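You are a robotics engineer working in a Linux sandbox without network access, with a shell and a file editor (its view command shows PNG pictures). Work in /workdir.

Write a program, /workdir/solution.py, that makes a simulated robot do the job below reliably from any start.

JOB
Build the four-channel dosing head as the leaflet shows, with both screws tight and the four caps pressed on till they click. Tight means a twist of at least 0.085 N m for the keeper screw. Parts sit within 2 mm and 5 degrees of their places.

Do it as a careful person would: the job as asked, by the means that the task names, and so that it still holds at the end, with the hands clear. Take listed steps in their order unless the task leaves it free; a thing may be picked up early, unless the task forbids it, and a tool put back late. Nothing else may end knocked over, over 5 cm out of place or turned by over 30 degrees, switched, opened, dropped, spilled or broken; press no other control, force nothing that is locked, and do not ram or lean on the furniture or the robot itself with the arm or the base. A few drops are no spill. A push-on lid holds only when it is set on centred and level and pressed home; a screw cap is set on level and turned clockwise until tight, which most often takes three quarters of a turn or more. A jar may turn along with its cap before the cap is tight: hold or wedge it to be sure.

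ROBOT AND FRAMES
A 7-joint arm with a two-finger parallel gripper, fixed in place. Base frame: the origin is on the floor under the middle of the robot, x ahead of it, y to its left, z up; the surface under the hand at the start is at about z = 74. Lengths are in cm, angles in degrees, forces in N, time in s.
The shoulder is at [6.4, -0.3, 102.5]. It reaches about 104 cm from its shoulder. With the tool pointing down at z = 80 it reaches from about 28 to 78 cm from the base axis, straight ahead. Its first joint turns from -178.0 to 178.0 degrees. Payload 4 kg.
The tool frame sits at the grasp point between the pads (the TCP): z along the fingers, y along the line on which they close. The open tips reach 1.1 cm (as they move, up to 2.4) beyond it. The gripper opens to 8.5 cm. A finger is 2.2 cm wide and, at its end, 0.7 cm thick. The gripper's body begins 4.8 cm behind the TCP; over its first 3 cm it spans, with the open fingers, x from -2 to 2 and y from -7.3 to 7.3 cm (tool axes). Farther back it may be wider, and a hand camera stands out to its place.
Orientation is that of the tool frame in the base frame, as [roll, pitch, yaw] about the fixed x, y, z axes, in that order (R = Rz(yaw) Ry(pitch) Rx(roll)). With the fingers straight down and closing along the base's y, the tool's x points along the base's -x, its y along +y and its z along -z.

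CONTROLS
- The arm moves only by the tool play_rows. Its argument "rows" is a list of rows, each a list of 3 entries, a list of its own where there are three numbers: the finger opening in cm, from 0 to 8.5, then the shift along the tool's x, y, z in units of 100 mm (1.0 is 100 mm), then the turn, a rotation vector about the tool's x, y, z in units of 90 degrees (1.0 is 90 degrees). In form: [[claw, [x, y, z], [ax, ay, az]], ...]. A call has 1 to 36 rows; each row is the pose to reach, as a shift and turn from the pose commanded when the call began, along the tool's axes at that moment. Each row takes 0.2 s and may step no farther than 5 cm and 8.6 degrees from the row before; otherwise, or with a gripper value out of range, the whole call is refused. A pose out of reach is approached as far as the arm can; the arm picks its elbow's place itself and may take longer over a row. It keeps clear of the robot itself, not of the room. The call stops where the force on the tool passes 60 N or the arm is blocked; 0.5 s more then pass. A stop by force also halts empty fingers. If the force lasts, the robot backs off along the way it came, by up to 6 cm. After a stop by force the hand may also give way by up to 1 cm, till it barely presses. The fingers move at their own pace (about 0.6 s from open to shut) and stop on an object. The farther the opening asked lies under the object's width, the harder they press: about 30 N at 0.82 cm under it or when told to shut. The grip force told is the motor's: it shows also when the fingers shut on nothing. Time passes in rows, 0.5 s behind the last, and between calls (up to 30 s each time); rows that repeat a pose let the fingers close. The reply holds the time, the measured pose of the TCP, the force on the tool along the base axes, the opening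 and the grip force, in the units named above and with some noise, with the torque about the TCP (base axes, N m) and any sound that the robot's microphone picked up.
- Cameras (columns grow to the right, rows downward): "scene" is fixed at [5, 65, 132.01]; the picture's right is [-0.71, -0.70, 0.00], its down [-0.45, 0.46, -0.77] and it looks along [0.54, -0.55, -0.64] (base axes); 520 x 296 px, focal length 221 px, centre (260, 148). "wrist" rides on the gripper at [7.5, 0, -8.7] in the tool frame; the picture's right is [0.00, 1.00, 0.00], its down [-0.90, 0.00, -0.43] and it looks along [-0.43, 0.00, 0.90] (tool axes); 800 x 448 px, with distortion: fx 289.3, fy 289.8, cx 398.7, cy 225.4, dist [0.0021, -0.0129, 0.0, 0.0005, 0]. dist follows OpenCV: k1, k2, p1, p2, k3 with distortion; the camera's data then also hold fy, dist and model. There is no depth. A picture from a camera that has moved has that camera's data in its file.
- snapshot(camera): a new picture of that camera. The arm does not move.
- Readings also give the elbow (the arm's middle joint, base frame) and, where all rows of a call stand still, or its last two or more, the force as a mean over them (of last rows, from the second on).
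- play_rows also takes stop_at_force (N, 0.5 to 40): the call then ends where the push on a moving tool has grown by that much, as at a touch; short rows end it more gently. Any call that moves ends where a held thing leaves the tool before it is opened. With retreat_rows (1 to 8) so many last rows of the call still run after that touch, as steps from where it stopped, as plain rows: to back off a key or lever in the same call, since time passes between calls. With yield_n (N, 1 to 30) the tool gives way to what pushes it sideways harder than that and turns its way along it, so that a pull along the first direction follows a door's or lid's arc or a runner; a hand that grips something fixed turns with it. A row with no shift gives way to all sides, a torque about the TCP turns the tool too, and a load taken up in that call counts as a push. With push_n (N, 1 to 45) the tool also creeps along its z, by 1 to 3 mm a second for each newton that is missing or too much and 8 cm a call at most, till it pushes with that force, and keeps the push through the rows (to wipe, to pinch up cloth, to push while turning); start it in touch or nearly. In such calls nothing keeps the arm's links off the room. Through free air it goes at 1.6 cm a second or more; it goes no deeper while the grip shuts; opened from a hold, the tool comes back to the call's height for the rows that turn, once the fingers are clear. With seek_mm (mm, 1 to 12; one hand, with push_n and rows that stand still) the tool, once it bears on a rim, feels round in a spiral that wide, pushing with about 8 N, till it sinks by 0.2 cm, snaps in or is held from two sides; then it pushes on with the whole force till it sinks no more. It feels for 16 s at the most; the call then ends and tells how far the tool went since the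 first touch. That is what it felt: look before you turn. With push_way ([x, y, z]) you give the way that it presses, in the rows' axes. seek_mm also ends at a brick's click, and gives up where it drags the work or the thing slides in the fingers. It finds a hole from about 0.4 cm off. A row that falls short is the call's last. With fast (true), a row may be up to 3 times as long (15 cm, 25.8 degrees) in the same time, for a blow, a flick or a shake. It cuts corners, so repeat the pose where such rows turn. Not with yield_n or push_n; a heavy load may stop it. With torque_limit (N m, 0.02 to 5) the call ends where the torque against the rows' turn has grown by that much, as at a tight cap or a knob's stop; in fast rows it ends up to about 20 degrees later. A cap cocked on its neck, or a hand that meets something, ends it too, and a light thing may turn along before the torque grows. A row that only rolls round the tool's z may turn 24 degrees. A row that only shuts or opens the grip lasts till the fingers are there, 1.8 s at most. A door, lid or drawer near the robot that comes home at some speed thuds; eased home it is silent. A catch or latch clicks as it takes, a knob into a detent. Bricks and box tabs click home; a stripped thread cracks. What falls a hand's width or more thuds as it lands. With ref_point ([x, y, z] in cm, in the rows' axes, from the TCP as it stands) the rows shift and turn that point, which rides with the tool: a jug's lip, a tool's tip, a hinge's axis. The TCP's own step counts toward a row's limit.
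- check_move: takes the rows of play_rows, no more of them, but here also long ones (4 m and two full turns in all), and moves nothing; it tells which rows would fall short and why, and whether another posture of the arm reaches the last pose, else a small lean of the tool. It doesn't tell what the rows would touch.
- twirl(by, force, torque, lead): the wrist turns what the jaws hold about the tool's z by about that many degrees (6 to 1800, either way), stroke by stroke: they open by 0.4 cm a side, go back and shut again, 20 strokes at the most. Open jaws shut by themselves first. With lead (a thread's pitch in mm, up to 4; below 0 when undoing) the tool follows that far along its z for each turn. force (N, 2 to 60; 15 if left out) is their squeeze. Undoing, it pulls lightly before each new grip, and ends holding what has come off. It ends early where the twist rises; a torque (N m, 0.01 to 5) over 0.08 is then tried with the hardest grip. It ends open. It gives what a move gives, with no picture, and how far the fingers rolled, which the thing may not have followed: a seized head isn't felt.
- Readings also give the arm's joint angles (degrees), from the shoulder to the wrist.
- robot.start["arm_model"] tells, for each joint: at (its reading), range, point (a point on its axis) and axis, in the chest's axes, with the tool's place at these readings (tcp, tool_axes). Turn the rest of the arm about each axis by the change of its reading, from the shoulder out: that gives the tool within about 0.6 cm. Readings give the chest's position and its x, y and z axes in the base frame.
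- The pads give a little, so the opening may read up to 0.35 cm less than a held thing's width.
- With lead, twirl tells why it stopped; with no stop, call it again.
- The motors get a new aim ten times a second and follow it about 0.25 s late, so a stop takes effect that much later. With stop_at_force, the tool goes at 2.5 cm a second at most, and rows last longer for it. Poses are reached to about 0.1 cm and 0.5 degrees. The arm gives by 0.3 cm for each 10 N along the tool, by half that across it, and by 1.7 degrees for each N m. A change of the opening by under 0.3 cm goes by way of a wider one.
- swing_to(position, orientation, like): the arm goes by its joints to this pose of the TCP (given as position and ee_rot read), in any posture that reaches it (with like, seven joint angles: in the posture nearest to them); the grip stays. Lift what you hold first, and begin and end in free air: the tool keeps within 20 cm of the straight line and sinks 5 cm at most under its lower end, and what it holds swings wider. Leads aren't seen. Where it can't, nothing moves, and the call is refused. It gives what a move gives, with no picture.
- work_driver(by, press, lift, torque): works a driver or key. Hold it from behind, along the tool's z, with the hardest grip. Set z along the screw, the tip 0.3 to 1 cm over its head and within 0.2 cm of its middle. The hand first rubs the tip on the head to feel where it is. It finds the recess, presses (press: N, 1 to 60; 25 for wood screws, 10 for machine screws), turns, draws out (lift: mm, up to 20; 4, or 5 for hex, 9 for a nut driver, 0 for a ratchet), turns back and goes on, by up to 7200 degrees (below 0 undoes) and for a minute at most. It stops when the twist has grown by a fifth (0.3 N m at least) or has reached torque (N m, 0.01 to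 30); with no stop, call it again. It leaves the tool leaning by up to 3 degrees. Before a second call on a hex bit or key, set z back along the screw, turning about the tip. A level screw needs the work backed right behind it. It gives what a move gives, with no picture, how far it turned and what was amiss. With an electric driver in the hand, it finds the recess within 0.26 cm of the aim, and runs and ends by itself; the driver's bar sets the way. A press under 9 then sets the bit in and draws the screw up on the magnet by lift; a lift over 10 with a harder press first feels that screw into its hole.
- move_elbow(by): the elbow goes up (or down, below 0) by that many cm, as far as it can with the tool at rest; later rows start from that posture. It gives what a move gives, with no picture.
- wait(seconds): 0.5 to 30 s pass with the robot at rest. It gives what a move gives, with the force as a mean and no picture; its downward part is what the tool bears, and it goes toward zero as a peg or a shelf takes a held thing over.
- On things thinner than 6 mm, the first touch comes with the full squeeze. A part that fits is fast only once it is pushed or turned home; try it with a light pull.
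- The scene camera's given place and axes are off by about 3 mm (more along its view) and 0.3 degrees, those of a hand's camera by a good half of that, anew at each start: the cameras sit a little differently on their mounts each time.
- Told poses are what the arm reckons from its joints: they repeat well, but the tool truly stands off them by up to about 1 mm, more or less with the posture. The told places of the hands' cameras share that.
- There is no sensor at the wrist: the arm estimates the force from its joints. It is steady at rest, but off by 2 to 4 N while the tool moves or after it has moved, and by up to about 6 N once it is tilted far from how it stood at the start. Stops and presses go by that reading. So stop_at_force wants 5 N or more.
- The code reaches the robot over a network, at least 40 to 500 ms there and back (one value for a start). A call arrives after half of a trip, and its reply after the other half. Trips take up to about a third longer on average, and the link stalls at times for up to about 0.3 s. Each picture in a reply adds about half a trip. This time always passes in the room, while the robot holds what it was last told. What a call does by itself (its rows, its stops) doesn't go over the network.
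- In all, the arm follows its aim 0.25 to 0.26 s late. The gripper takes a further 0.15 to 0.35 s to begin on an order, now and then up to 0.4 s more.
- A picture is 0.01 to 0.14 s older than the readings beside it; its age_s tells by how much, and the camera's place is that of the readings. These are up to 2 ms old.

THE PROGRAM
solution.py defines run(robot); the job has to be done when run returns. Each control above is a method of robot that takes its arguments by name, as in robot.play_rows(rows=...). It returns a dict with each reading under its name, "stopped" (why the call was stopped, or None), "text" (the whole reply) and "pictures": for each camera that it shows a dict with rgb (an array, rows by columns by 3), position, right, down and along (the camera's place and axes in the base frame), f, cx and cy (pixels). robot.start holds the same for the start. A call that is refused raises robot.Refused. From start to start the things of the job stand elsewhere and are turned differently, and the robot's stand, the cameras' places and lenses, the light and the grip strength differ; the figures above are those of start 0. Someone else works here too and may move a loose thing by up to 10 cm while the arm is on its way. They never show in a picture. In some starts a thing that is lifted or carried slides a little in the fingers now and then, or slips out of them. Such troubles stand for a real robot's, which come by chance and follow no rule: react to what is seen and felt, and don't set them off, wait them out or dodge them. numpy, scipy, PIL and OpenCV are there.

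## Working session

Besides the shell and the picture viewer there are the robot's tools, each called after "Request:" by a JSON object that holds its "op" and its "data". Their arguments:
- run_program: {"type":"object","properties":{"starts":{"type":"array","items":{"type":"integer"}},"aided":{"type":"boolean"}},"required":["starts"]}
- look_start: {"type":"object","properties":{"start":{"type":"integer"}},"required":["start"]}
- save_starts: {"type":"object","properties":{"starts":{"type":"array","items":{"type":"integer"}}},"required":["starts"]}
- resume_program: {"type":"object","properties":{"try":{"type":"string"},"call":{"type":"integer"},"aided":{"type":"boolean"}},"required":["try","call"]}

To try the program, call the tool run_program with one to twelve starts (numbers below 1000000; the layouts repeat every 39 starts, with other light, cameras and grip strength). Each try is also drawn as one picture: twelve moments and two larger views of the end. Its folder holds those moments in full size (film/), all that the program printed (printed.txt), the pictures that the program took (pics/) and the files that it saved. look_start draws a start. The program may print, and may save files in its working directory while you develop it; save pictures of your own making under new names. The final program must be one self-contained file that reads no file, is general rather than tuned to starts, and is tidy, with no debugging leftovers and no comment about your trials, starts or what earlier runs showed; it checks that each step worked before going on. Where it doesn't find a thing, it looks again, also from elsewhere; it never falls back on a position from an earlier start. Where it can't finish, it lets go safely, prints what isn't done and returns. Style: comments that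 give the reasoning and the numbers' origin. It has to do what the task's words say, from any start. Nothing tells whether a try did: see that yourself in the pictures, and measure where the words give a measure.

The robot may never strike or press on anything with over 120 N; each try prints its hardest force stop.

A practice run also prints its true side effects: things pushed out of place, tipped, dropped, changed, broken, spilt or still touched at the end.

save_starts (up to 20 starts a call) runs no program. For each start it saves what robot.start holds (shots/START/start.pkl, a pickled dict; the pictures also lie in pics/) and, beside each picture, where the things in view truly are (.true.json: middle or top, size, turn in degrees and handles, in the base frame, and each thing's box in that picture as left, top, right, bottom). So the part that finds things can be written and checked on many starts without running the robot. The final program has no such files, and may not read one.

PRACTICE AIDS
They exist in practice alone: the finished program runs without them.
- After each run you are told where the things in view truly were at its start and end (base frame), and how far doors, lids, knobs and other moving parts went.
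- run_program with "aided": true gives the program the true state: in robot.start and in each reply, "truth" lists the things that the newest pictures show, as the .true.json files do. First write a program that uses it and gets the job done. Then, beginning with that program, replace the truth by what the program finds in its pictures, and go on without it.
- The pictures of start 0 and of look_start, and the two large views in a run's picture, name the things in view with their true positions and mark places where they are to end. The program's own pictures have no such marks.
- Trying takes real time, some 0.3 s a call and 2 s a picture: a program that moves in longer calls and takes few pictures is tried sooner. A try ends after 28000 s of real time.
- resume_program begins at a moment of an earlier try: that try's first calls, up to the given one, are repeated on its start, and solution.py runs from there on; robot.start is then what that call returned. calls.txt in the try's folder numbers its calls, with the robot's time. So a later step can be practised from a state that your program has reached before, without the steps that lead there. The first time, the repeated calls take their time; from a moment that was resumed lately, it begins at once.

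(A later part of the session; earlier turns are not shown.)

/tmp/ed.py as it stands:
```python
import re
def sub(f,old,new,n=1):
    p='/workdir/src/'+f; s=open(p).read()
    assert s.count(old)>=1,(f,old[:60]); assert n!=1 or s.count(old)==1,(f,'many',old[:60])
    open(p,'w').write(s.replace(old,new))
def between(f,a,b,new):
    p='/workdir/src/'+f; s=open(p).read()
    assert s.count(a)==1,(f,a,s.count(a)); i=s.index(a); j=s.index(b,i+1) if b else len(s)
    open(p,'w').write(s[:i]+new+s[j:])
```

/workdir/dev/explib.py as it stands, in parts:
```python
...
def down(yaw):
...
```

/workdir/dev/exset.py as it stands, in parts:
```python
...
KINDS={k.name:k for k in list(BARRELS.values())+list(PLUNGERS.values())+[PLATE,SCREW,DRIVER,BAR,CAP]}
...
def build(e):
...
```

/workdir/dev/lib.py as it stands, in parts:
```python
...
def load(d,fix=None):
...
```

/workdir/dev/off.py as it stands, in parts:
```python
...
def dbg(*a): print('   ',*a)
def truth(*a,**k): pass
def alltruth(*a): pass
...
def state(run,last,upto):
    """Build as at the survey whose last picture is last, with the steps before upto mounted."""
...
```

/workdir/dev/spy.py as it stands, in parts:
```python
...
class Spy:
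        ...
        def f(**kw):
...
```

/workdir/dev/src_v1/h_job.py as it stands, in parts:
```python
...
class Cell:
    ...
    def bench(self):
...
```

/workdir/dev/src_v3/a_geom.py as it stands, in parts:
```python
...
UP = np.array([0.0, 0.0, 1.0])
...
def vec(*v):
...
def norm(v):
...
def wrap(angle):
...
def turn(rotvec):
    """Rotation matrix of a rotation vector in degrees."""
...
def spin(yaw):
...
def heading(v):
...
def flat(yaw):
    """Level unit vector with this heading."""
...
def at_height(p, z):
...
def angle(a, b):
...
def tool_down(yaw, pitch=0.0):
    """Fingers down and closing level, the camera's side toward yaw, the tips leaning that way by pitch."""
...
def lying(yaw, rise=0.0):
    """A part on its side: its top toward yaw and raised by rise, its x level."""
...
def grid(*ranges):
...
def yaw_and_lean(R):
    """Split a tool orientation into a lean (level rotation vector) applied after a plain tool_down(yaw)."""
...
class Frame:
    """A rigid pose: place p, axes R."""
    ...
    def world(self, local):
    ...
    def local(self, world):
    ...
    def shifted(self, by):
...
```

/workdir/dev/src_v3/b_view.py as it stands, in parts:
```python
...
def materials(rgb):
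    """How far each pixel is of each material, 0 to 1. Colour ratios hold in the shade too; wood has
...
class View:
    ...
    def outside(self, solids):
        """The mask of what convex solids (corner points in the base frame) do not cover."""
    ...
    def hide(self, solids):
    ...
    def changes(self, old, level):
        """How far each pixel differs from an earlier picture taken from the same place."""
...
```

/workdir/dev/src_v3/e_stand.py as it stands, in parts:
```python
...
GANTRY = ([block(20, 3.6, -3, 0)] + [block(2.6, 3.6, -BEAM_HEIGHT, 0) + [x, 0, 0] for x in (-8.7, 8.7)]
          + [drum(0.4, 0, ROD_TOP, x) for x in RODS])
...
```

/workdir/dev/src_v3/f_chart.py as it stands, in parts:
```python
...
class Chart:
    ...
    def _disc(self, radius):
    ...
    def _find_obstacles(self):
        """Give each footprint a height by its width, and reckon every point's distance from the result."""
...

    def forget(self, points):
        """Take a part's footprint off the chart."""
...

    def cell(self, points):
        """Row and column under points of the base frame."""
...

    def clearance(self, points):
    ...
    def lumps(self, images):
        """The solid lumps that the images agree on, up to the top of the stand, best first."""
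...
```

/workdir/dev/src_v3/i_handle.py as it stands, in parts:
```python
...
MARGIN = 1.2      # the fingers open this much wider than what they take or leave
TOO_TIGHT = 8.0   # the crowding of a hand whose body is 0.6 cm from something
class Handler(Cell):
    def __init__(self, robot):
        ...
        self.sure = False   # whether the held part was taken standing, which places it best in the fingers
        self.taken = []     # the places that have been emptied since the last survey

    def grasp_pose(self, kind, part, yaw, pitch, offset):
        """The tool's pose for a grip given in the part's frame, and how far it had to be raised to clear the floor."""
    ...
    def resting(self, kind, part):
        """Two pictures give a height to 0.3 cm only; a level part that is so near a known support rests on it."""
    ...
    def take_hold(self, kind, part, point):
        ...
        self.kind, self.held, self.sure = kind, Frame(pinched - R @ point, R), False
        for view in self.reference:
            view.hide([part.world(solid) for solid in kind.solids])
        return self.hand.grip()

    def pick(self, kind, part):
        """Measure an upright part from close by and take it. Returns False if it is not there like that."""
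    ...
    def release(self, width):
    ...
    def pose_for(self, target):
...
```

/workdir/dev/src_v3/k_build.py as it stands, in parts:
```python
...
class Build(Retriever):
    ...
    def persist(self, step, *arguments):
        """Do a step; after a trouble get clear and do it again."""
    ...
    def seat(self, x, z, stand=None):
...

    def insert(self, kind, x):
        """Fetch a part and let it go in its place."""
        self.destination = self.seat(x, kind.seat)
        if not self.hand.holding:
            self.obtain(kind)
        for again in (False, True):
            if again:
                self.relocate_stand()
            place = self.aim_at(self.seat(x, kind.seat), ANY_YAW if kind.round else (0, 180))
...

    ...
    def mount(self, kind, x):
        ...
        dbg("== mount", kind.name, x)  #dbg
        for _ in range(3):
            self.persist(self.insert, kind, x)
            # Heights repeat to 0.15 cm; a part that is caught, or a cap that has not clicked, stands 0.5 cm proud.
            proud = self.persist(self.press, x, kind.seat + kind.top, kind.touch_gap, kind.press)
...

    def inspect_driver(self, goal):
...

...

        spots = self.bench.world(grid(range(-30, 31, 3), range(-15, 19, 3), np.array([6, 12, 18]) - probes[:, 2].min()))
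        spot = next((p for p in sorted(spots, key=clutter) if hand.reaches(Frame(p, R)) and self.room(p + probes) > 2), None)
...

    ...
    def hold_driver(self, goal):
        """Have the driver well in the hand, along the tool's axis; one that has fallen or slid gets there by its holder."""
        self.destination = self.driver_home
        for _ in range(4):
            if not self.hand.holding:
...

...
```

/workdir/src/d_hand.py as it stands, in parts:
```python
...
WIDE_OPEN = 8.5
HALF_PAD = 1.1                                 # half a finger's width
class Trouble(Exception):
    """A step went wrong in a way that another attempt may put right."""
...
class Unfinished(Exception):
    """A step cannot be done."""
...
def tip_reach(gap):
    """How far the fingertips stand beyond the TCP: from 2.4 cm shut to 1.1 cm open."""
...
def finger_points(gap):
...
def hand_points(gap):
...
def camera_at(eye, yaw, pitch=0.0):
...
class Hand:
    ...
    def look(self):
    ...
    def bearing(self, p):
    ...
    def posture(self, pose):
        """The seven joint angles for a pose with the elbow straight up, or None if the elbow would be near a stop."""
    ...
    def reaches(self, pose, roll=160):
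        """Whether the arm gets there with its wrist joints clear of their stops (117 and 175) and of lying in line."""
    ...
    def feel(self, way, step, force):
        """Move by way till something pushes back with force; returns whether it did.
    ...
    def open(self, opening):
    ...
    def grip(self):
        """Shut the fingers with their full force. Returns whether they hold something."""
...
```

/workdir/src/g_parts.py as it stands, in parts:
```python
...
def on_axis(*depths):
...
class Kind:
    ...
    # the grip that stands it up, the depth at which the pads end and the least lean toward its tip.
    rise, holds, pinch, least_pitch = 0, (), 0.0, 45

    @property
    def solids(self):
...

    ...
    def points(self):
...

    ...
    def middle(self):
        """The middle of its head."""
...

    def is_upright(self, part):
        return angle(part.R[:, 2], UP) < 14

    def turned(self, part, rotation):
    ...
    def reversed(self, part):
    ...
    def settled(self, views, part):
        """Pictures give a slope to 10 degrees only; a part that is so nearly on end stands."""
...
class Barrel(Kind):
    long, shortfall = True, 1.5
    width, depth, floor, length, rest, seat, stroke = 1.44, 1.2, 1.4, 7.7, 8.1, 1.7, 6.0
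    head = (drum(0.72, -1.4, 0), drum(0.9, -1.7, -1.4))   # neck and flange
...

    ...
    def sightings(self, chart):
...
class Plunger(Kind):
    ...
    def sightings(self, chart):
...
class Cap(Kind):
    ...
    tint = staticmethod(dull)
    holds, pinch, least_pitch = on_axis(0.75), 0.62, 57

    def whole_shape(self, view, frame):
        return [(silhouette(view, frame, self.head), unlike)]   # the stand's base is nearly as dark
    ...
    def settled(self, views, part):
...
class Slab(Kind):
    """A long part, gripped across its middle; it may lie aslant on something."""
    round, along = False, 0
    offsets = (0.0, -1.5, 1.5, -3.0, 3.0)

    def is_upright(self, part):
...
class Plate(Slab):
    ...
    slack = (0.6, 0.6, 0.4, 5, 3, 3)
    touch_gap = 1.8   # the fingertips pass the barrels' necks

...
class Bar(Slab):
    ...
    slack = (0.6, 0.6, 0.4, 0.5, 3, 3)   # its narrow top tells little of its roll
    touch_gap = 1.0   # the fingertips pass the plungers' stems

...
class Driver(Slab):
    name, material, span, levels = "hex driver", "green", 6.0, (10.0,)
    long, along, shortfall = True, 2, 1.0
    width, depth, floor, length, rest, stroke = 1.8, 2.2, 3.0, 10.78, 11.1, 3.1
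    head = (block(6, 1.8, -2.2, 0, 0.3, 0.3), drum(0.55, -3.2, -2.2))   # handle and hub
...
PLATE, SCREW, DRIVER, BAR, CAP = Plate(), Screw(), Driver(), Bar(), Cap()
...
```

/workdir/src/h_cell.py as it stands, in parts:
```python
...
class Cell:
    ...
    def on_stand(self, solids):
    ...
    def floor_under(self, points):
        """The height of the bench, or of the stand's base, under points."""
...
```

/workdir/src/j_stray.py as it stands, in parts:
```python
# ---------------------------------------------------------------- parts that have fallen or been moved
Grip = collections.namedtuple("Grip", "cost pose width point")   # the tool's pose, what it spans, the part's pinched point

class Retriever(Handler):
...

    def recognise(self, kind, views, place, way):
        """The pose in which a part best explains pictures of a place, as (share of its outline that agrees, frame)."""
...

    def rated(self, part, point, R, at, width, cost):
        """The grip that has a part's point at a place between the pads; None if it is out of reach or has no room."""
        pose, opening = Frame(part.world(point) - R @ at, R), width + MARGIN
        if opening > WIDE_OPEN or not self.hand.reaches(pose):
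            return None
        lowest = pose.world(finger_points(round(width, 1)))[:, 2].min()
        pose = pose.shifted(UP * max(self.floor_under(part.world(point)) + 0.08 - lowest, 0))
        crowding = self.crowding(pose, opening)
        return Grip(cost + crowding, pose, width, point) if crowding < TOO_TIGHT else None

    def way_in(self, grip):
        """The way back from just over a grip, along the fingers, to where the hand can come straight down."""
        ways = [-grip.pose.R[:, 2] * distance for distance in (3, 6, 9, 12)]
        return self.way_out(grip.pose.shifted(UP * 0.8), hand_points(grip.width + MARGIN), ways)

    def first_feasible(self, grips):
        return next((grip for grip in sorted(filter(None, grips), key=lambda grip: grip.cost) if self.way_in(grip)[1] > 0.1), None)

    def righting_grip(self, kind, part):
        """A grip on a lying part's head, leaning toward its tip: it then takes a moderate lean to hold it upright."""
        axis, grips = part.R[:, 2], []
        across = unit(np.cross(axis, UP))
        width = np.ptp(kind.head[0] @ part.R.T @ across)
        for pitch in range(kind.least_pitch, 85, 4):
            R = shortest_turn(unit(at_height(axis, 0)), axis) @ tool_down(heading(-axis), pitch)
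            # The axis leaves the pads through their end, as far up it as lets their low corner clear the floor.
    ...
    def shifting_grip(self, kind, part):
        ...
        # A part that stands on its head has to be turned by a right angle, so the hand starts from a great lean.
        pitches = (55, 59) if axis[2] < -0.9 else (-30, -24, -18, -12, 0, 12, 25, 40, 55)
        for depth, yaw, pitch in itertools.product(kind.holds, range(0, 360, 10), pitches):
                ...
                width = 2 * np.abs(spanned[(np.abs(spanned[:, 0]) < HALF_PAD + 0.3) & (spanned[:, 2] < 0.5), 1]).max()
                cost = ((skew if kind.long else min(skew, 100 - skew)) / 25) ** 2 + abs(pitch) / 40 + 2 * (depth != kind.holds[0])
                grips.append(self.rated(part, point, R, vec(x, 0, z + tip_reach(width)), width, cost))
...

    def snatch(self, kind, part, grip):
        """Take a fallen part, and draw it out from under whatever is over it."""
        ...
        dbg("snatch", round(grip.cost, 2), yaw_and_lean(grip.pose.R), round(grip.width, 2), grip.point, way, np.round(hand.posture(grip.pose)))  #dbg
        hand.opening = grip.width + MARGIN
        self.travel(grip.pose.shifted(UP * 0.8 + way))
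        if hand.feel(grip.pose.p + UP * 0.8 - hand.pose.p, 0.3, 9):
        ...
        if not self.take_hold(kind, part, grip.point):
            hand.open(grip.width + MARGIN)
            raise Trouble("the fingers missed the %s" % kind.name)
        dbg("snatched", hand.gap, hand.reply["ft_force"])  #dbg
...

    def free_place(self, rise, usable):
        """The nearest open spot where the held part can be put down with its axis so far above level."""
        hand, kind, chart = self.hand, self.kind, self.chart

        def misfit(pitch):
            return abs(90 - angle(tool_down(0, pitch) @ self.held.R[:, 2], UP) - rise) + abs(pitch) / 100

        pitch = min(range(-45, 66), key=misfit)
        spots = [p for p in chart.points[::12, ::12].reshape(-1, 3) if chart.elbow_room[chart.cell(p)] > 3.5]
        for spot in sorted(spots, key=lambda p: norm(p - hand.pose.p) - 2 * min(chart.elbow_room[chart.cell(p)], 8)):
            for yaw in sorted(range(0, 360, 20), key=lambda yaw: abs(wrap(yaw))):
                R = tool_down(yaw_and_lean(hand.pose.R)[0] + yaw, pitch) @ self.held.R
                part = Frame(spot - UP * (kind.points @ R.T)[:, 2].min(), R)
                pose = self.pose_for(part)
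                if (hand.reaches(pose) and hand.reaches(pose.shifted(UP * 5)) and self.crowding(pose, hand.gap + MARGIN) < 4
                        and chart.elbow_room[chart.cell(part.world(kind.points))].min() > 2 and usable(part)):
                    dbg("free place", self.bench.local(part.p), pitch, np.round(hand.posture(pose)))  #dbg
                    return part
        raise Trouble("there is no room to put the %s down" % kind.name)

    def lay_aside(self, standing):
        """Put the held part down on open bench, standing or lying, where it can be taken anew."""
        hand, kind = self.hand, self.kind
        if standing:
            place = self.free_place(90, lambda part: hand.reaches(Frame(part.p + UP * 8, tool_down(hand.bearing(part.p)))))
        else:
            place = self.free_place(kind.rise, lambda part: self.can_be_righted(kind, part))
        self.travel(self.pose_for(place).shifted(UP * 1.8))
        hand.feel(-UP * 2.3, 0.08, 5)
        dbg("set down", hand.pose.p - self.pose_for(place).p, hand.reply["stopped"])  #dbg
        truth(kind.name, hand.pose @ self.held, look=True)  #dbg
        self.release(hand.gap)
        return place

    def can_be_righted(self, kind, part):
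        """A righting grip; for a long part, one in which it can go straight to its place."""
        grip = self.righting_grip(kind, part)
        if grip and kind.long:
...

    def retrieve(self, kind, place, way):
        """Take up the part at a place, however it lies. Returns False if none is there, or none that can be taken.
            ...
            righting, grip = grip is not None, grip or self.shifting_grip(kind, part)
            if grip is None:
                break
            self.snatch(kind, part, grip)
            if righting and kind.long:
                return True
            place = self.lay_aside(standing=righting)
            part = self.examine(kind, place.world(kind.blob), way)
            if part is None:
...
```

View /workdir/v/a.png

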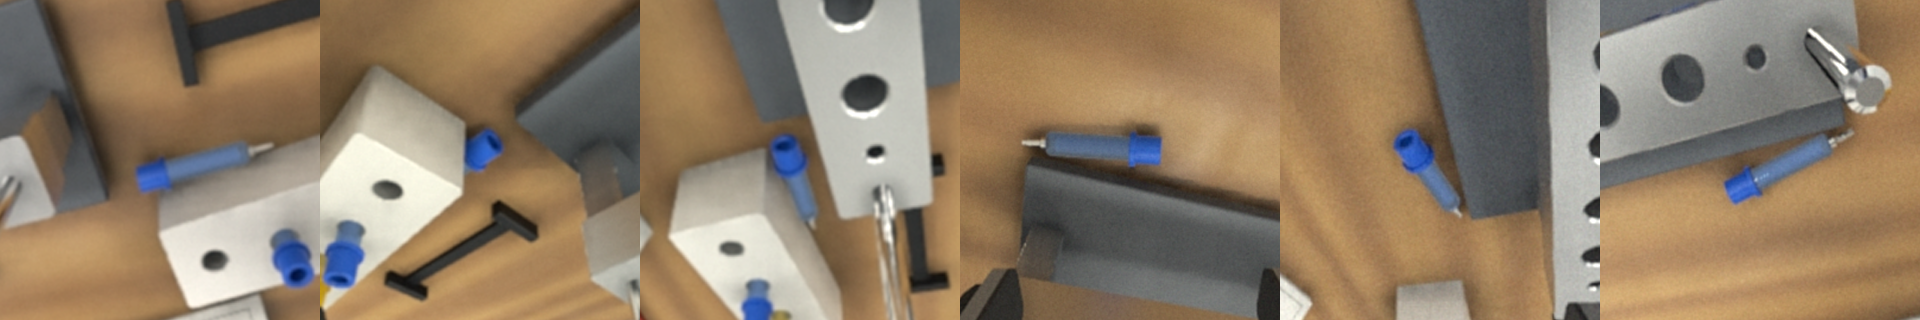

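```bash
cd /workdir/dev; cat > /tmp/e5.py <<'E'
import sys; sys.path.insert(0,'/tmp')
from ed import *
g='g_parts.py'; j='j_stray.py'
sub(g,'''    rise, holds, pinch, least_pitch = 0, (), 0.0, 45
''','''    rise, holds, pinch, least_pitch = 0, (), 0.0, 45
    least_match = 0.45                 # true poses match by 0.52 or more, chance edges by under 0.4
''')
sub(g,'''on_axis(0.75), 0.62, 57
''','''on_axis(0.75), 0.62, 57
    least_match = 0.65   # the ends of the black rests match by up to 0.5, a cap by 0.85 or more
''')
sub(g,'''    def is_upright(self, part):
        return True
''','''    def is_upright(self, part):
        return abs(part.R[2, 1]) < 0.6   # its two faces are alike
''')
sub(g,'''    touch_gap = 1.8   #''','''    holds = grid((0, -3, 3, -6.5, 6.5), (0,), (-0.3,))
    touch_gap = 1.8   #''')
sub(g,'''    touch_gap = 1.0   #''','''    holds = grid((0, -3, 3, -6, 6, -9, 9), (0,), (-0.5,))
    touch_gap = 1.0   #''')
between('f_chart.py','    def forget(self, points):','    def cell(','''    def forget(self, points, fallen=False):
        """Take a part's footprint off the chart; a fallen one is no longer taken for a piece of the holder beside it."""
        mask = np.zeros_like(self.gone)
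        mask[self.cell(points)] = True
        self.gone |= ndimage.binary_dilation(mask, self._disc(0.8))
        if fallen:
            self.bare |= ndimage.binary_dilation(mask, self._disc(0.3))
        self._find_obstacles()

''')
between(j,'Grip = collections','    def recognise(','''Grip = collections.namedtuple("Grip", "cost pose width opening point")   # width: what it spans; point: where it pinches


class Retriever(Handler):
    def __init__(self, robot):
        super().__init__(robot)
        self.astray = False       # whether a part may be somewhere else than the chart has it
        self.destination = None   # where the part that is being fetched has to go
        self.may_stay = False     # whether one that has dropped right into that place is left there

    def obtain(self, kind):
        """Get a part of this kind into the fingers, held so that it can be set in upright, unless it may stay."""
        if not self.astray and self.pick_sighted(kind):
            return
        self.astray = True
        for shift in (0, -5, 4):
            self.survey(shift)
            self.taken = []
            likely, unlikely = self.leads(kind, compare=shift == 0)
            if (any(self.retrieve(kind, lump.place, lump.way, 2) for lump in likely)
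                    or shift == 0 and self.retrieve(kind, self.destination.world(kind.blob), self.destination.yaw, 1)
                    or self.pick_sighted(kind)
                    or any(self.retrieve(kind, lump.place, lump.way, 1) for lump in unlikely)):
                self.astray = False
                return
        raise Unfinished("no %s can be found that the hand could take" % kind.name)

    def pick_sighted(self, kind):
        """Take a part that the chart shows as it came; one that has just gone from there is not looked for twice."""
        sighted = [part for part in kind.sightings(self.chart) if all(norm((part.p - p)[:2]) > 1.0 for p in self.taken)]
        return any(self.pick(kind, part) for part in sighted[:3 if self.astray else 1])

    def leads(self, kind, compare):
        """Lumps of a part's colour: those that are surely new since the reference survey, and less likely ones."""
        chart, mounted = self.chart, self.on_stand(self.mounted)
        shares = [materials(view.rgb)[kind.material] for view in chart.views]
        new = chart.lumps([share * view.changes(old, self.bench.p[2] + 1.5) * compare
                           for share, view, old in zip(shares, chart.views, self.reference)])
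        size = np.ptp(kind.points, axis=0).max()
        alike = [lump for lump in chart.lumps([share * view.outside(mounted) for share, view in zip(shares, chart.views)])
                 if size / 3 - 3 < lump.size < size + 1.5 and lump.place[2] < self.bench.p[2] + 3
                 and chart.open_bench[chart.cell(lump.place)] and all(norm(lump.place - other.place) > 1.0 for other in new[:3])]
        dbg("leads", [(l.place.round(1).tolist(), round(l.vote, 2)) for l in new[:4]], len(alike))  #dbg
        alltruth(kind.name)  #dbg
        # A lump that is really there mostly gets a vote of 0.75 or more; rays that cross by chance get under 0.7.
        return [lump for lump in new[:3] if lump.vote > 0.7], [lump for lump in new[:3] if lump.vote <= 0.7] + alike[:3]

    def viewpoints(self, place):
        """Poses from which the camera has a clear line to a place, from well different sides, the best first."""
        options = []
        for zenith, azimuth, distance in itertools.product((8, 25, 42), range(0, 360, 30), (19, 24, 29)):
            line = flat(azimuth) * np.sin(np.radians(zenith)) + UP * np.cos(np.radians(zenith))
            blocked = max(0.7 - self.clearance(place + np.outer(np.arange(2.8, 16, 0.5), line)).min(), 0)
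            # 15 degrees from the fingers' way is the middle of what the camera sees beside them.
            for yaw, pitch in ((azimuth + 180, 15 + zenith), (azimuth, 15 - zenith)):
                pose = camera_at(place + line * distance, yaw, pitch)
                if self.hand.reaches(pose) and self.room(pose.world(hand_points(WIDE_OPEN))) > 2.0:
                    options.append((4 * blocked + zenith / 100 + distance / 30 + abs(pitch) / 150, line, pose))
        while options:
            _, taken, pose = min(options, key=lambda option: option[0])
            options = [option for option in options if angle(option[1], taken) > 28]
            yield pose

    def examine(self, kind, place, way, rounds):
        """Look closely at a place, from three sides a round; returns the frame of the part that lies there, or None."""
        hand, poses = self.hand, self.viewpoints(place)
        hand.opening = WIDE_OPEN
        views = []
        for _ in range(rounds):
            for pose in itertools.islice(poses, 3):
                self.travel(pose)
                views.append(hand.look())
                views[-1].hide([solid for solid in self.on_stand(GANTRY + self.mounted) if solid[:, 2].max() > place[2] + 1])
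            if len(views) > 1:
                match, part = self.recognise(kind, views[-3:], place, way)
                dbg("examined", round(match, 2), len(views[-3:]), part.p, part.R[:, 2], np.array([f[0] for f in self.families]))  #dbg
                truth(kind.name, part)  #dbg
                if match > kind.least_match:
                    return kind.settled(views, part)
        return None

''')
between(j,'    def rated(','    def righting_grip','''    def rated(self, part, point, R, at, width, cost):
        """The grip that has a part's point at a place between the pads; None if it is out of reach or has no room."""
        pose = Frame(part.world(point) - R @ at, R)
        if width + MARGIN > WIDE_OPEN or not self.hand.reaches(pose):
            return None
        fingers = pose.world(finger_points(round(width, 1)))
        lift = max(self.floor_under(part.world(point)) + 0.08 - fingers[:, 2].min(), 0)
        lift += next((z for z in (0, 0.15, 0.3) if self.stand_clearance(fingers + UP * (lift + z)).min() > 0.05), 0)
        pose = pose.shifted(UP * lift)
        # In a tight place the fingers open just wide enough for the pictures' error.
        for margin, risk in ((MARGIN, 0), (0.6, 2)):
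            crowding = self.crowding(pose, width + margin)
            if crowding < TOO_TIGHT:
                return Grip(cost + crowding + risk, pose, width, width + margin, point)
        return None

    def way_in(self, grip):
        """The way back from just over a grip, along the fingers or straight up, to where the hand can come down."""
        ways = [-grip.pose.R[:, 2] * distance for distance in (3, 6, 9, 12)] + [UP * 3]
        return self.way_out(grip.pose.shifted(UP * 0.8), hand_points(grip.opening), ways)

    def first_feasible(self, grips):
        return next((grip for grip in sorted(filter(None, grips), key=lambda grip: grip.cost) if self.way_in(grip)[1] > 0.1), None)

''')
between(j,'        axis, grips = part.R[:, 2], []\n        # A part that stands','    def snatch(','''        axis, grips = part.R[:, kind.along], []
        # A part that stands on its head has to be turned by a right angle, so the hand starts from a great lean.
        pitches = (55, 59) if axis[2] < -0.9 and kind.round else (-30, -24, -18, -12, 0, 12, 25, 40, 55)
        for (rank, point), yaw, pitch in itertools.product(enumerate(kind.holds), range(0, 360, 10), pitches):
            R = tool_down(heading(axis) + yaw, pitch)
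            skew = np.degrees(np.arcsin(min(abs(R[:, 1] @ axis), 1)))
            # The closing pads swing a skew part into line; a short one may also be taken end to end.
            if skew < kind.most_skew or skew > 70 and kind.round and not kind.long:
                # The point lies in the middle of the pads' level chord 0.7 cm above their low corner.
                sin, cos = np.sin(np.radians(abs(pitch) + 0.01)), np.cos(np.radians(pitch))
                along = (min(0.7 * cos / sin, (2 * HALF_PAD - 0.7 * sin) / cos) - 0.7 * sin / cos) / 2
                x, z = np.copysign(1, pitch) * (along * cos + 0.7 * sin - HALF_PAD), along * sin - 0.7 * cos
                spanned = (kind.points - point) @ part.R.T @ R + [x, 0, z]
                width = 2 * np.abs(spanned[(np.abs(spanned[:, 0]) < HALF_PAD + 0.3) & (spanned[:, 2] < 0.5), 1]).max()
                cost = (min(skew, 130 - 1.3 * skew * (not kind.long)) / 25) ** 2 + abs(pitch) / 40 + min(rank, 2)
                grips.append(self.rated(part, point, R, vec(x, 0, z + tip_reach(width)), width, cost))
        return self.first_feasible(grips)

''')
sub(g,'''    least_match = 0.45 ''','''    most_skew = 47                     # how far from square to the fingers it may lie when they close on it
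    least_match = 0.45 ''')
sub(g,'''    long, shortfall = True, 1.5
''','''    long, shortfall, most_skew = True, 1.5, 62
''',2)
sub(g,'''    round, along = False, 0
''','''    round, along, most_skew = False, 0, 15
''')
sub(g,'''    long, along, shortfall = True, 2, 1.0
''','''    long, along, shortfall, most_skew = True, 2, 1.0, 62
''')
sub(j,'        hand.opening = grip.width + MARGIN\n','        hand.opening = grip.opening\n')
sub(j,'            hand.open(grip.width + MARGIN)\n','            hand.open(grip.opening)\n')
E
python /tmp/e5.py; cat > t21.py <<'E'
from exset import *
D=pickle.load(open('exset.pkl','rb'))
for i,last,upto in ((127,23,'barrel 1'),(201,23,'barrel 1'),(13,36,'barrel 2'),(137,125,'screw 1'),(35,214,'drive bar'),(54,326,'cap 2'),(88,55,'screw 1')):
    e=D[i]; b=state(e['run'],last,upto); _,views=build(e); kind=KINDS[e['kind']]; t=e['truth']
    part=kind.settled(views,b.recognise(kind,views,e['place'],t['yaw'] if not kind.round else 0)[1]); b.chart.forget(part.world(kind.points),True)
    print(i,kind.name,b.bench.local(part.p))
    def ff(grips):
        G=sorted(filter(None,grips),key=lambda g:g.cost); print('  n',len(G))
        for g in G[:3]:
            y,l=yaw_and_lean(g.pose.R); print('  ',round(g.cost,1),round(wrap(y-b.stand.yaw)),round(norm(l)),round(g.width,1),round(g.opening,1),g.point,'skew',round(np.degrees(np.arcsin(abs(g.pose.R[:,1]@part.R[:,kind.along])))),round(b.crowding(g.pose,g.opening),1),b.way_in(g))
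    b.first_feasible=ff; t0=time.time(); b.shifting_grip(kind,part); print('  %.1fs'%(time.time()-t0))
E
python t21.py
```

```text
127 blue barrel [-12.41   4.93   0.99]
  n 1
   11.8 120 0 6.3 7.5 [-0.  -0.  -0.7] skew 60 6.1 (array([-0., -0.,  3.]), 0.8)
  1.3s
201 blue barrel [-3.44  7.87  1.  ]
  n 2
   4.3 32 30 2.4 3.0 [-0.  -0.  -0.7] skew 20 0.9 (array([0., 0., 3.]), np.float64(0.7070633172988892))
   5.1 -158 40 2.1 2.7 [-0.  -0.  -0.7] skew 10 2.0 (array([0., 0., 3.]), np.float64(0.2558532655239105))
  0.5s
13 yellow barrel [1.03 4.68 2.66]
  n 4
   5.6 74 24 5.9 7.1 [-0.  -0.  -0.7] skew 50 1.0 (array([1.06, 0.6 , 2.74]), 0.8)
   6.2 84 18 7.1 8.3 [-0.  -0.  -0.7] skew 60 0.0 (array([0.72, 0.59, 2.85]), 0.8)
   6.5 74 18 5.3 6.5 [-0.  -0.  -0.7] skew 50 2.1 (array([0.81, 0.46, 2.85]), 0.8)
  0.5s
137 screw [ 5.49 -0.98 10.87]
  n 35
   1.4 18 40 1.1 2.3 [-0.  -0.  -0.3] skew 10 0.3 (array([-1.72,  0.88,  2.3 ]), 0.8)
   1.9 8 40 1.1 2.3 [-0.  -0.  -0.3] skew 19 0.4 (array([-1.54,  1.16,  2.3 ]), 0.8)
   2.1 18 55 1.1 2.3 [-0.  -0.  -0.3] skew 10 0.6 (array([-2.19,  1.12,  1.72]), 0.8)
  0.4s
35 drive bar [ 0.29 -7.98  1.21]
  n 24
   2.7 5 25 1.0 2.2 [-9.   0.  -0.5] skew 0 0.1 (array([-0.97,  0.81,  2.72]), 0.8)
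   2.7 -165 18 1.3 2.5 [-9.   0.  -0.5] skew 10 0.1 (array([-0.8 ,  0.46,  2.85]), 0.8)
   2.8 -175 30 1.0 2.2 [-9.   0.  -0.5] skew 0 0.0 (array([-1.15,  0.96,  2.6 ]), 0.8)
  0.3s
54 cap [-0.79  4.26  3.1 ]
  n 9
   1.1 101 18 1.6 2.8 [-0.   -0.   -0.75] skew 0 0.6 (array([0.51, 0.77, 2.85]), 0.8)
   1.1 81 18 1.6 2.8 [-0.   -0.   -0.75] skew 0 0.6 (array([0.75, 0.55, 2.85]), 0.8)
   1.1 91 18 1.6 2.8 [-0.   -0.   -0.75] skew 0 0.6 (array([0.64, 0.67, 2.85]), 0.8)
  0.2s
88 screw [16.94  3.58  0.71]
  n 3
   4.5 31 12 2.7 3.9 [-0.  -0.  -0.3] skew 39 1.7 (array([-0.61,  0.15,  2.93]), 0.8)
   4.8 21 12 2.3 3.5 [-0.  -0.  -0.3] skew 30 3.1 (array([-1.14,  0.5 ,  5.87]), np.float64(0.7836520075798035))
   7.9 71 12 3.6 4.8 [-0.  -0.  -0.3] skew 76 6.1 (array([-2.23, -1.11, 11.74]), 0.8)
  0.3s
```

```bash
cd /workdir/dev; cat > /tmp/e6.py <<'E'
import sys; sys.path.insert(0,'/tmp')
from ed import *
g='g_parts.py'; j='j_stray.py'; k='k_build.py'
sub(j,'if axis[2] < -0.9 and kind.round else','if axis[2] < -0.9 else')
sub(j,'''(min(skew, 130 - 1.3 * skew * (not kind.long)) / 25) ** 2''','''((skew if skew < 70 else 100 - skew) / 25) ** 2''')
sub('f_chart.py','''        mask = np.zeros_like(self.gone)
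        mask[self.cell(points)] = True
        self.gone |= ndimage.binary_dilation(mask, self._disc(0.8))
        if fallen:
            self.bare |= ndimage.binary_dilation(mask, self._disc(0.3))
''','''        def footprint(points, margin):
            mask = np.zeros_like(self.gone)
            mask[self.cell(points)] = True
            return ndimage.binary_dilation(mask, self._disc(margin))

        self.gone |= footprint(points, 0.8)
        if fallen:
            self.bare |= footprint(points[points[:, 2] < self.bench.p[2] + 2], 0.3)
''')
sub('i_handle.py','''        for view in self.reference:
            view.hide([part.world(solid) for solid in kind.solids])
        return self.hand.grip()
''','''        if not self.astray:   # what it has hidden so far is not new
            for view in self.reference:
                view.hide([part.world(solid) for solid in kind.solids])
        return self.hand.grip()
''')
sub('i_handle.py','''        self.taken = []     # the places that have been emptied since the last survey
''','''        self.taken = []     # the places that have been emptied since the last survey
        self.astray = False   # whether a part may be somewhere else than the chart has it
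''')
sub(j,'''        self.astray = False       # whether a part may be somewhere else than the chart has it
''','')
between(j,'    def free_place(self','    def can_be_righted','''    def free_place(self, rise, usable):
        """The nearest open spot where the held part can be put down with its long axis so far above level."""
        hand, kind, chart = self.hand, self.kind, self.chart

        def misfit(pitch):
            return abs(90 - angle(tool_down(0, pitch) @ self.held.R[:, kind.along], UP) - rise) + abs(pitch) / 100

        # A slab that was taken on its edge is let go leaning by more than the 23 degrees at which it topples.
        on_edge = kind.along == 0 and abs(self.held.R[1, 2]) > 0.7
        attitude = turn([32 * on_edge, 0, 0]) @ tool_down(0, min(range(-45, 66), key=misfit)) @ self.held.R
        spots = [p for p in chart.points[::12, ::12].reshape(-1, 3) if chart.elbow_room[chart.cell(p)] > 3.5]
        for spot in sorted(spots, key=lambda p: norm(p - hand.pose.p) - 2 * min(chart.elbow_room[chart.cell(p)], 8)):
            for yaw in sorted(range(0, 360, 20), key=lambda yaw: abs(wrap(yaw))):
                R = spin(yaw_and_lean(hand.pose.R)[0] + yaw) @ attitude
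                part = Frame(spot - UP * (kind.points @ R.T)[:, 2].min(), R)
                pose = self.pose_for(part)
                if (chart.elbow_room[chart.cell(part.world(kind.points))].min() > 2 and hand.reaches(pose)
                        and hand.reaches(pose.shifted(UP * 5)) and self.crowding(pose, hand.gap + MARGIN) < 4 + 4 * on_edge and usable(part)):
                    dbg("free place", self.bench.local(part.p), np.round(hand.posture(pose)))  #dbg
                    return part
        raise Trouble("there is no room to put the %s down" % kind.name)

    def lay_aside(self, standing):
        """Put the held part down on open bench, standing or lying, where it can be taken anew."""
        hand, kind = self.hand, self.kind
        if standing or kind.along == 0:
            place = self.free_place(90 * (kind.along == 2), lambda part: hand.reaches(Frame(part.p + UP * 8, tool_down(hand.bearing(part.p)))))
        else:
            place = self.free_place(kind.rise, lambda part: self.can_be_righted(kind, part))
        self.travel(self.pose_for(place).shifted(UP * 1.8))
        hand.feel(-UP * 2.3, 0.08, 5)
        dbg("set down", hand.pose.p - self.pose_for(place).p, hand.reply["stopped"])  #dbg
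        truth(kind.name, hand.pose @ self.held, look=True)  #dbg
        self.release(hand.gap)
        return place

''')
between(j,'    def retrieve(self',None,'''    def in_place(self, kind, part):
        off = self.destination.local(part.p)
        square = kind.round or abs(part.R[:, 0] @ self.destination.R[:, 1]) < 0.03
        return kind.is_upright(part) and square and norm(off[:2]) < 0.3 and abs(off[2]) < max(kind.shortfall, 0.8)

    def fallen_grip(self, kind, part, either_end):
        """How to take a fallen part, as (the part, a grip or None, whether the grip stands it up)."""
        lies = kind.along == 2 and abs(part.R[2, 2]) < 0.9
        ends = [part] + [kind.reversed(part)] * either_end if lies else []
        righting = next(((end, grip, True) for end in ends for grip in [self.can_be_righted(kind, end)] if grip), None)
        # That grip pinches the very end of the head, which takes a firm floor under the part.
        corners = part.world(np.concatenate(kind.solids))
        head = corners[:len(kind.head[0])]
        if righting and (head[:, 2] - self.floor_under(head)).min() < 0.4:
            return righting
        shifting = self.shifting_grip(kind, part)
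        return righting if righting and not shifting else (part, shifting, False)

    def retrieve(self, kind, place, way, rounds):
        """Take up the part at a place, however it lies. Returns False if none is there, or none that can be taken.

        A long part is held so that it can go in as it is; any other is first stood on the bench."""
        part = self.examine(kind, place, way, rounds)
        if part is None:
            return False
        if self.may_stay and self.in_place(kind, part):
            return True
        for turns in range(7):
            upright = kind.is_upright(part)
            if upright and self.pick(kind, self.resting(kind, part)):
                return True
            if upright and kind.long:
                break
            self.chart.forget(part.world(kind.points), fallen=True)
            # A lying cap shows nothing of which end is open; that is seen once it stands.
            part, grip, righting = self.fallen_grip(kind, part, either_end=kind is CAP and turns == 0)
            if grip:
                self.snatch(kind, part, grip)
                if righting and kind.long:
                    return True
                place = self.lay_aside(standing=righting or upright)
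            else:
                place = self.nudge(kind, part)
                if place is None:
                    break
            part = self.examine(kind, place.world(kind.blob), place.yaw, 2)
            if part is None:
                raise Trouble("the %s is not where it was put" % kind.name)
            if kind is CAP and max(abs(part.R[2, 2]), abs(place.R[2, 2])) < 0.5 and part.R[:, 2] @ place.R[:, 2] < 0:
                part = kind.reversed(part)
        if turns:
            raise Trouble("the %s could not be set right" % kind.name)
        return False
''')
sub(k,'''    def insert(self, kind, x):
        """Fetch a part and let it go in its place."""
        self.destination = self.seat(x, kind.seat)
        if not self.hand.holding:
            self.obtain(kind)
''','''    def insert(self, kind, x):
        """Fetch a part and let it go in its place."""
        self.destination = self.seat(x, kind.seat)
        if not self.hand.holding:
            self.obtain(kind)
        if not self.hand.holding:
            return   # it has dropped into its place
''')
sub(k,'''        for _ in range(3):
            self.persist(self.insert, kind, x)
''','''        for self.may_stay in (True, False, False):
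            self.persist(self.insert, kind, x)
''')
sub(k,'        self.destination = self.driver_home\n','        self.destination, self.may_stay = self.driver_home, False\n')
sub(j,'or shift == 0 and self.retrieve(kind, self.destination.world','or shift == 0 and self.destination and self.retrieve(kind, self.destination.world')
sub(k,'range(-15, 19, 3)','range(0, 19, 3)')
sub(k,'''        spots = self.bench.world(grid(range(-30, 31, 3), range(0''','''        # The spots keep away from the bench's front edge.
        spots = self.bench.world(grid(range(-30, 31, 3), range(0''')
E
python /tmp/e6.py; cat > t22.py <<'E'
from exset import *
import copy
run,last,upto,kn=sys.argv[1:5]; b=state(run,int(last),upto); kind=KINDS[kn]; rng=np.random.default_rng(0); b.hand.opening=8.5
corners=np.concatenate(kind.solids); chart=b.chart; ok=collections.Counter(); bad=[]
for n in range(int(sys.argv[5])):
    while 1:
        p=b.bench.world([rng.uniform(-24,24),rng.uniform(-12,12),0]); R=lying(rng.uniform(0,360),kind.rise) if kind.along==2 else spin(rng.uniform(0,360))
        part=Frame(at_height(p,b.floor_under(p)-(corners@R.T)[:,2].min()),R); P=part.world(kind.points)
        fl=b.floor_under(P)
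        if np.ptp(fl)==0 and b.clearance(P+UP*.15).min()>.0: break
    if n%2:   # roll on till a wall
        w=R[:,0]*rng.choice([-1,1]) if kind.along==2 else R[:,1]
        for s in range(60):
            P=part.shifted(w*.2).world(kind.points)
            if b.clearance(P+UP*.15).min()<0 or np.abs(b.floor_under(P)-fl[0]).max()>0: break
            part=part.shifted(w*.2)
    g=b.shifting_grip(kind,part); r='grip' if g else 'nudge' if hasattr(b,'best_push') and b.best_push(kind,part) else 'none'
    ok[r]+=1
    if not g: bad.append((r,b.bench.local(part.p).round(1).tolist(),round(wrap(heading(part.R[:,kind.along])-b.bench.yaw))))
print(kn,dict(ok)); print(bad)
E
export OMP_NUM_THREADS=1; (python t22.py 024_start32 23 'barrel 1' 'blue barrel' 100; python t22.py 024_start24 55 'screw 1' 'screw' 100) > /tmp/o1 & (python t22.py 024_start22 326 'cap 2' 'cap' 100;  python t22.py 024_start22 174 'plunger 3' 'blue plunger' 100) > /tmp/o2; wait; cat /tmp/o1 /tmp/o2
```

```text
blue barrel {'grip': 92, 'none': 8}
[('none', [-0.3, 4.6, 2.6], 20), ('none', [2.5, 2.3, 2.6], -10), ('none', [-23.9, 6.5, 1.0], -9), ('none', [7.0, 2.7, 2.6], 71), ('none', [2.8, -2.7, 2.6], -91), ('none', [7.3, -3.0, 2.6], -57), ('none', [-3.5, 4.6, 2.6], -179), ('none', [2.2, -4.6, 2.6], -6)]
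screw {'grip': 88, 'none': 12}
[('none', [-1.8, 7.0, 0.7], 38), ('none', [6.9, -6.5, 0.7], -15), ('none', [8.4, 6.7, 0.7], 27), ('none', [-13.4, 9.2, 0.7], 17), ('none', [1.9, -1.4, 2.3], 20), ('none', [-3.4, 2.0, 2.3], 105), ('none', [-3.7, 2.1, 2.3], 89), ('none', [23.2, -0.4, 0.7], 59), ('none', [-2.9, 2.1, 2.3], 91), ('none', [20.6, -2.3, 0.7], -141), ('none', [6.2, 2.6, 2.3], 118), ('none', [-16.2, 9.6, 0.7], 7)]
cap {'grip': 69, 'none': 31}
[('none', [1.2, -4.6, 2.4], -140), ('none', [8.7, -5.3, 2.4], -101), ('none', [1.9, 6.1, 0.8], -135), ('none', [-3.6, 2.9, 2.4], 43), ('none', [-0.7, -0.1, 2.4], -32), ('none', [23.1, 11.0, 0.8], 98), ('none', [-5.2, 7.1, 0.8], 97), ('none', [-10.9, 4.9, 0.8], 25), ('none', [22.9, 6.6, 0.8], 156), ('none', [1.2, 0.6, 2.4], 77), ('none', [-11.7, 1.4, 0.8], -98), ('none', [8.3, -4.4, 2.4], -59), ('none', [22.2, 7.2, 0.8], -142), ('none', [-3.7, 2.1, 2.4], 89), ('none', [8.8, 7.2, 0.8], 76), ('none', [7.0, 2.7, 2.4], 71), ('none', [-12.1, 1.2, 0.8], -173), ('none', [-18.2, 6.4, 0.8], 30), ('none', [16.2, 6.7, 0.8], 5), ('none', [8.4, -4.9, 2.4], -125), ('none', [-4.0, -1.5, 2.4], -73), ('none', [3.4, 6.5, 0.8], -176), ('none', [-2.6, -1.0, 2.4], -125), ('none', [5.4, 2.7, 2.4], -177), ('none', [7.4, 5.6, 0.8], -94), ('none', [24.0, 6.6, 0.8], -16), ('none', [-4.0, -2.7, 2.4], -95), ('none', [9.6, 3.4, 2.4], 75), ('none', [-1.9, 6.1, 0.8], -140), ('none', [10.0, -4.4, 2.4], 5), ('none', [8.9, -9.4, 0.8], -67)]
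blue plunger {'grip': 93, 'none': 7}
[('none', [1.4, 6.9, 0.8], -166), ('none', [1.3, -4.6, 2.4], -10), ('none', [5.5, -0.4, 2.4], 31), ('none', [5.0, 0.4, 2.4], -15), ('none', [-1.5, -0.1, 2.4], 155), ('none', [3.3, 3.1, 2.4], 7), ('none', [4.5, 0.9, 2.4], 48)]
```

```bash
cd /workdir/dev; cat > /tmp/e7.py <<'E'
import sys; sys.path.insert(0,'/tmp')
from ed import *
j='j_stray.py'
between(j,'    def shifting_grip(','    def snatch(','''    def shifting_grip(self, kind, part):
        """Any grip by which a fallen part can be got out and laid down elsewhere; a plain one if there is room."""
        axis = part.R[:, kind.along]
        # A part that stands on its head has to be turned by a right angle, so the hand starts from a great lean.
        pitches = (55, 59) if axis[2] < -0.9 else (-30, -24, -18, -12, 0, 12, 25, 40, 50, 57, 64, 70)

        def grips(rolls, offsets):
            for (rank, point), yaw, pitch, roll in itertools.product(enumerate(kind.holds), range(0, 360, 10), pitches, rolls):
                R = spin(heading(axis) + yaw) @ turn([roll, 0, 0]) @ tool_down(0, pitch)
                skew = np.degrees(np.arcsin(min(abs(R[:, 1] @ axis), 1)))
                # The closing pads swing a skew part into line; a short one may also be taken end to end.
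                if skew < kind.most_skew or skew > 70 and kind.round and not kind.long:
                    # The point lies on the pads' level chord 0.7 cm above their low corner, offset from its middle.
                    sin, cos = np.sin(np.radians(abs(pitch) + 0.01)), np.cos(np.radians(pitch))
                    first, last = -0.7 * sin / cos, min(0.7 * cos / sin, (2 * HALF_PAD - 0.7 * sin) / cos)
                    for along in (first + last) / 2 + np.multiply(offsets, last - first):
                        x, z = np.copysign(1, pitch) * (along * cos + 0.7 * sin - HALF_PAD), along * sin - 0.7 * cos
                        spanned = (kind.points - point) @ part.R.T @ R + [x, 0, z]
                        width = 2 * np.abs(spanned[(np.abs(spanned[:, 0]) < HALF_PAD + 0.3) & (spanned[:, 2] < 0.5), 1]).max()
                        cost = ((skew if skew < 70 else 100 - skew) / 25) ** 2 + abs(pitch) / 40 + abs(roll) / 10 + min(rank, 2)
                        yield self.rated(part, point, R, vec(x, 0, z + tip_reach(width)), width, cost)

        return self.first_feasible(grips([0], [0])) or self.first_feasible(grips([0, -12, 12], [0, -0.27, 0.27]))

''')
E
python /tmp/e7.py; export OMP_NUM_THREADS=1; time ( (python t22.py 024_start32 23 'barrel 1' 'blue barrel' 100; python t22.py 024_start24 55 'screw 1' 'screw' 100) > /tmp/o1 & (python t22.py 024_start22 326 'cap 2' 'cap' 100;  python t22.py 024_start22 174 'plunger 3' 'blue plunger' 100) > /tmp/o2; wait); cat /tmp/o1 /tmp/o2
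```

```text
blue barrel {'grip': 98, 'none': 2}
[('none', [2.5, 2.3, 2.6], -10), ('none', [7.0, 2.7, 2.6], 71)]
screw {'grip': 96, 'none': 4}
[('none', [1.9, -1.4, 2.3], 20), ('none', [-3.4, 2.0, 2.3], 105), ('none', [-3.7, 2.1, 2.3], 89), ('none', [-2.9, 2.1, 2.3], 91)]
cap {'grip': 87, 'none': 13}
[('none', [1.2, -4.6, 2.4], -140), ('none', [-0.7, -0.1, 2.4], -32), ('none', [22.9, 6.6, 0.8], 156), ('none', [1.2, 0.6, 2.4], 77), ('none', [8.3, -4.4, 2.4], -59), ('none', [22.2, 7.2, 0.8], -142), ('none', [-3.7, 2.1, 2.4], 89), ('none', [8.8, 7.2, 0.8], 76), ('none', [7.0, 2.7, 2.4], 71), ('none', [16.2, 6.7, 0.8], 5), ('none', [-4.0, -1.5, 2.4], -73), ('none', [-2.6, -1.0, 2.4], -125), ('none', [-4.0, -2.7, 2.4], -95)]
blue plunger {'grip': 97, 'none': 3}
[('none', [5.0, 0.4, 2.4], -15), ('none', [-1.5, -0.1, 2.4], 155), ('none', [3.3, 3.1, 2.4], 7)]
real	2m24.123s
user	4m23.203s
sys	0m1.405s
```

```bash
cd /workdir/dev; cat > /tmp/e8.py <<'E'
import sys; sys.path.insert(0,'/tmp')
from ed import *
j='j_stray.py'; g='g_parts.py'
sub(j,'''                if skew < kind.most_skew or skew > 70 and kind.round and not kind.long:
''','''                if skew <= kind.most_skew:
''')
sub(j,'((skew if skew < 70 else 100 - skew) / 25) ** 2','((skew if kind.long else min(skew, 100 - skew)) / 25) ** 2')
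sub(g,'most_skew = 47  ','most_skew = 90  ')
sub(j,'''            if grip:
                self.snatch(kind, part, grip)
                if righting and kind.long:
                    return True
                place = self.lay_aside(standing=righting or upright)
            else:
                place = self.nudge(kind, part)
                if place is None:
                    break
''','''            if grip is None:
                break
            self.snatch(kind, part, grip)
            if righting and kind.long:
                return True
            place = self.lay_aside(standing=righting or upright)
''')
E
python /tmp/e8.py; export OMP_NUM_THREADS=1; python t22.py 024_start22 326 'cap 2' 'cap' 100; sed -n '/def snatch/,/def free_place/p' ../src/j_stray.py | head -5; cat ev.py; python mk.py drop.py SEED=1 P=0.35
```

```text
cap {'grip': 89, 'none': 11}
[('none', [-0.7, -0.1, 2.4], -32), ('none', [1.2, 0.6, 2.4], 77), ('none', [8.3, -4.4, 2.4], -59), ('none', [22.2, 7.2, 0.8], -142), ('none', [-3.7, 2.1, 2.4], 89), ('none', [8.8, 7.2, 0.8], 76), ('none', [7.0, 2.7, 2.4], 71), ('none', [16.2, 6.7, 0.8], 5), ('none', [-4.0, -1.5, 2.4], -73), ('none', [-2.6, -1.0, 2.4], -125), ('none', [-4.0, -2.7, 2.4], -95)]
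    def snatch(self, kind, part, grip):
        """Take a fallen part, and draw it out from under whatever is over it."""
        hand, way = self.hand, self.way_in(grip)[0]
        dbg("snatch", round(grip.cost, 2), yaw_and_lean(grip.pose.R), round(grip.width, 2), grip.point, way, np.round(hand.posture(grip.pose)))  #dbg
        hand.opening = grip.opening
"""One line per drop: where it ended, outcome."""
import glob,re,sys,numpy as np
for d in sorted(glob.glob('/workdir/runs/'+sys.argv[1])):
    L=open(d+'/log.txt').read().split('\n')
    S=eval(re.search(r'STATE (\[.*\]\])',[l for l in L if 'STATE [[' in l][0]).group(1)); c,s=np.cos(np.radians(S[1])),np.sin(np.radians(S[1]))
    idx=[i for i,l in enumerate(L) if ' == ' in l]+[len(L)]
    for a,b in zip(idx,idx[1:]):
        B=L[a:b]; T='\n'.join(B)
        if not re.search('TROUBLE|GAVE|leads|REGRIP',T): continue
        al=[l for l in B if 'ALL {' in l]; where=[]
        if al:
            for t in eval(al[0].split('ALL ')[1]):
                p=np.array(t[0])-S[0]; q=[round(float(x),1) for x in (c*p[0]+s*p[1],-s*p[0]+c*p[1],p[2]+9.2)]
                if t[3]>4 and not(abs(q[1])<.3 and q[2]>6): where.append((q,round((t[2]-S[1])%360),t[3]))
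        t0,t1=int(B[0].split()[0]),int([l for l in B if l][-1].split()[0])
        print(d[-2:],B[0].split()[1],B[0].split()[2],B[0].split('== ')[1].replace('mount ',''),where[:2],'%ds'%(t1-t0),'ex%d sn%d pk%d'%(T.count('examined'),T.count('snatch '),len(re.findall(r'down .*(True|False) -?0\.[1-9]',T))),'TR%d'%T.count('TROUBLE'),'FAIL' if 'GAVE' in T else 'ok')
2166 lines
```

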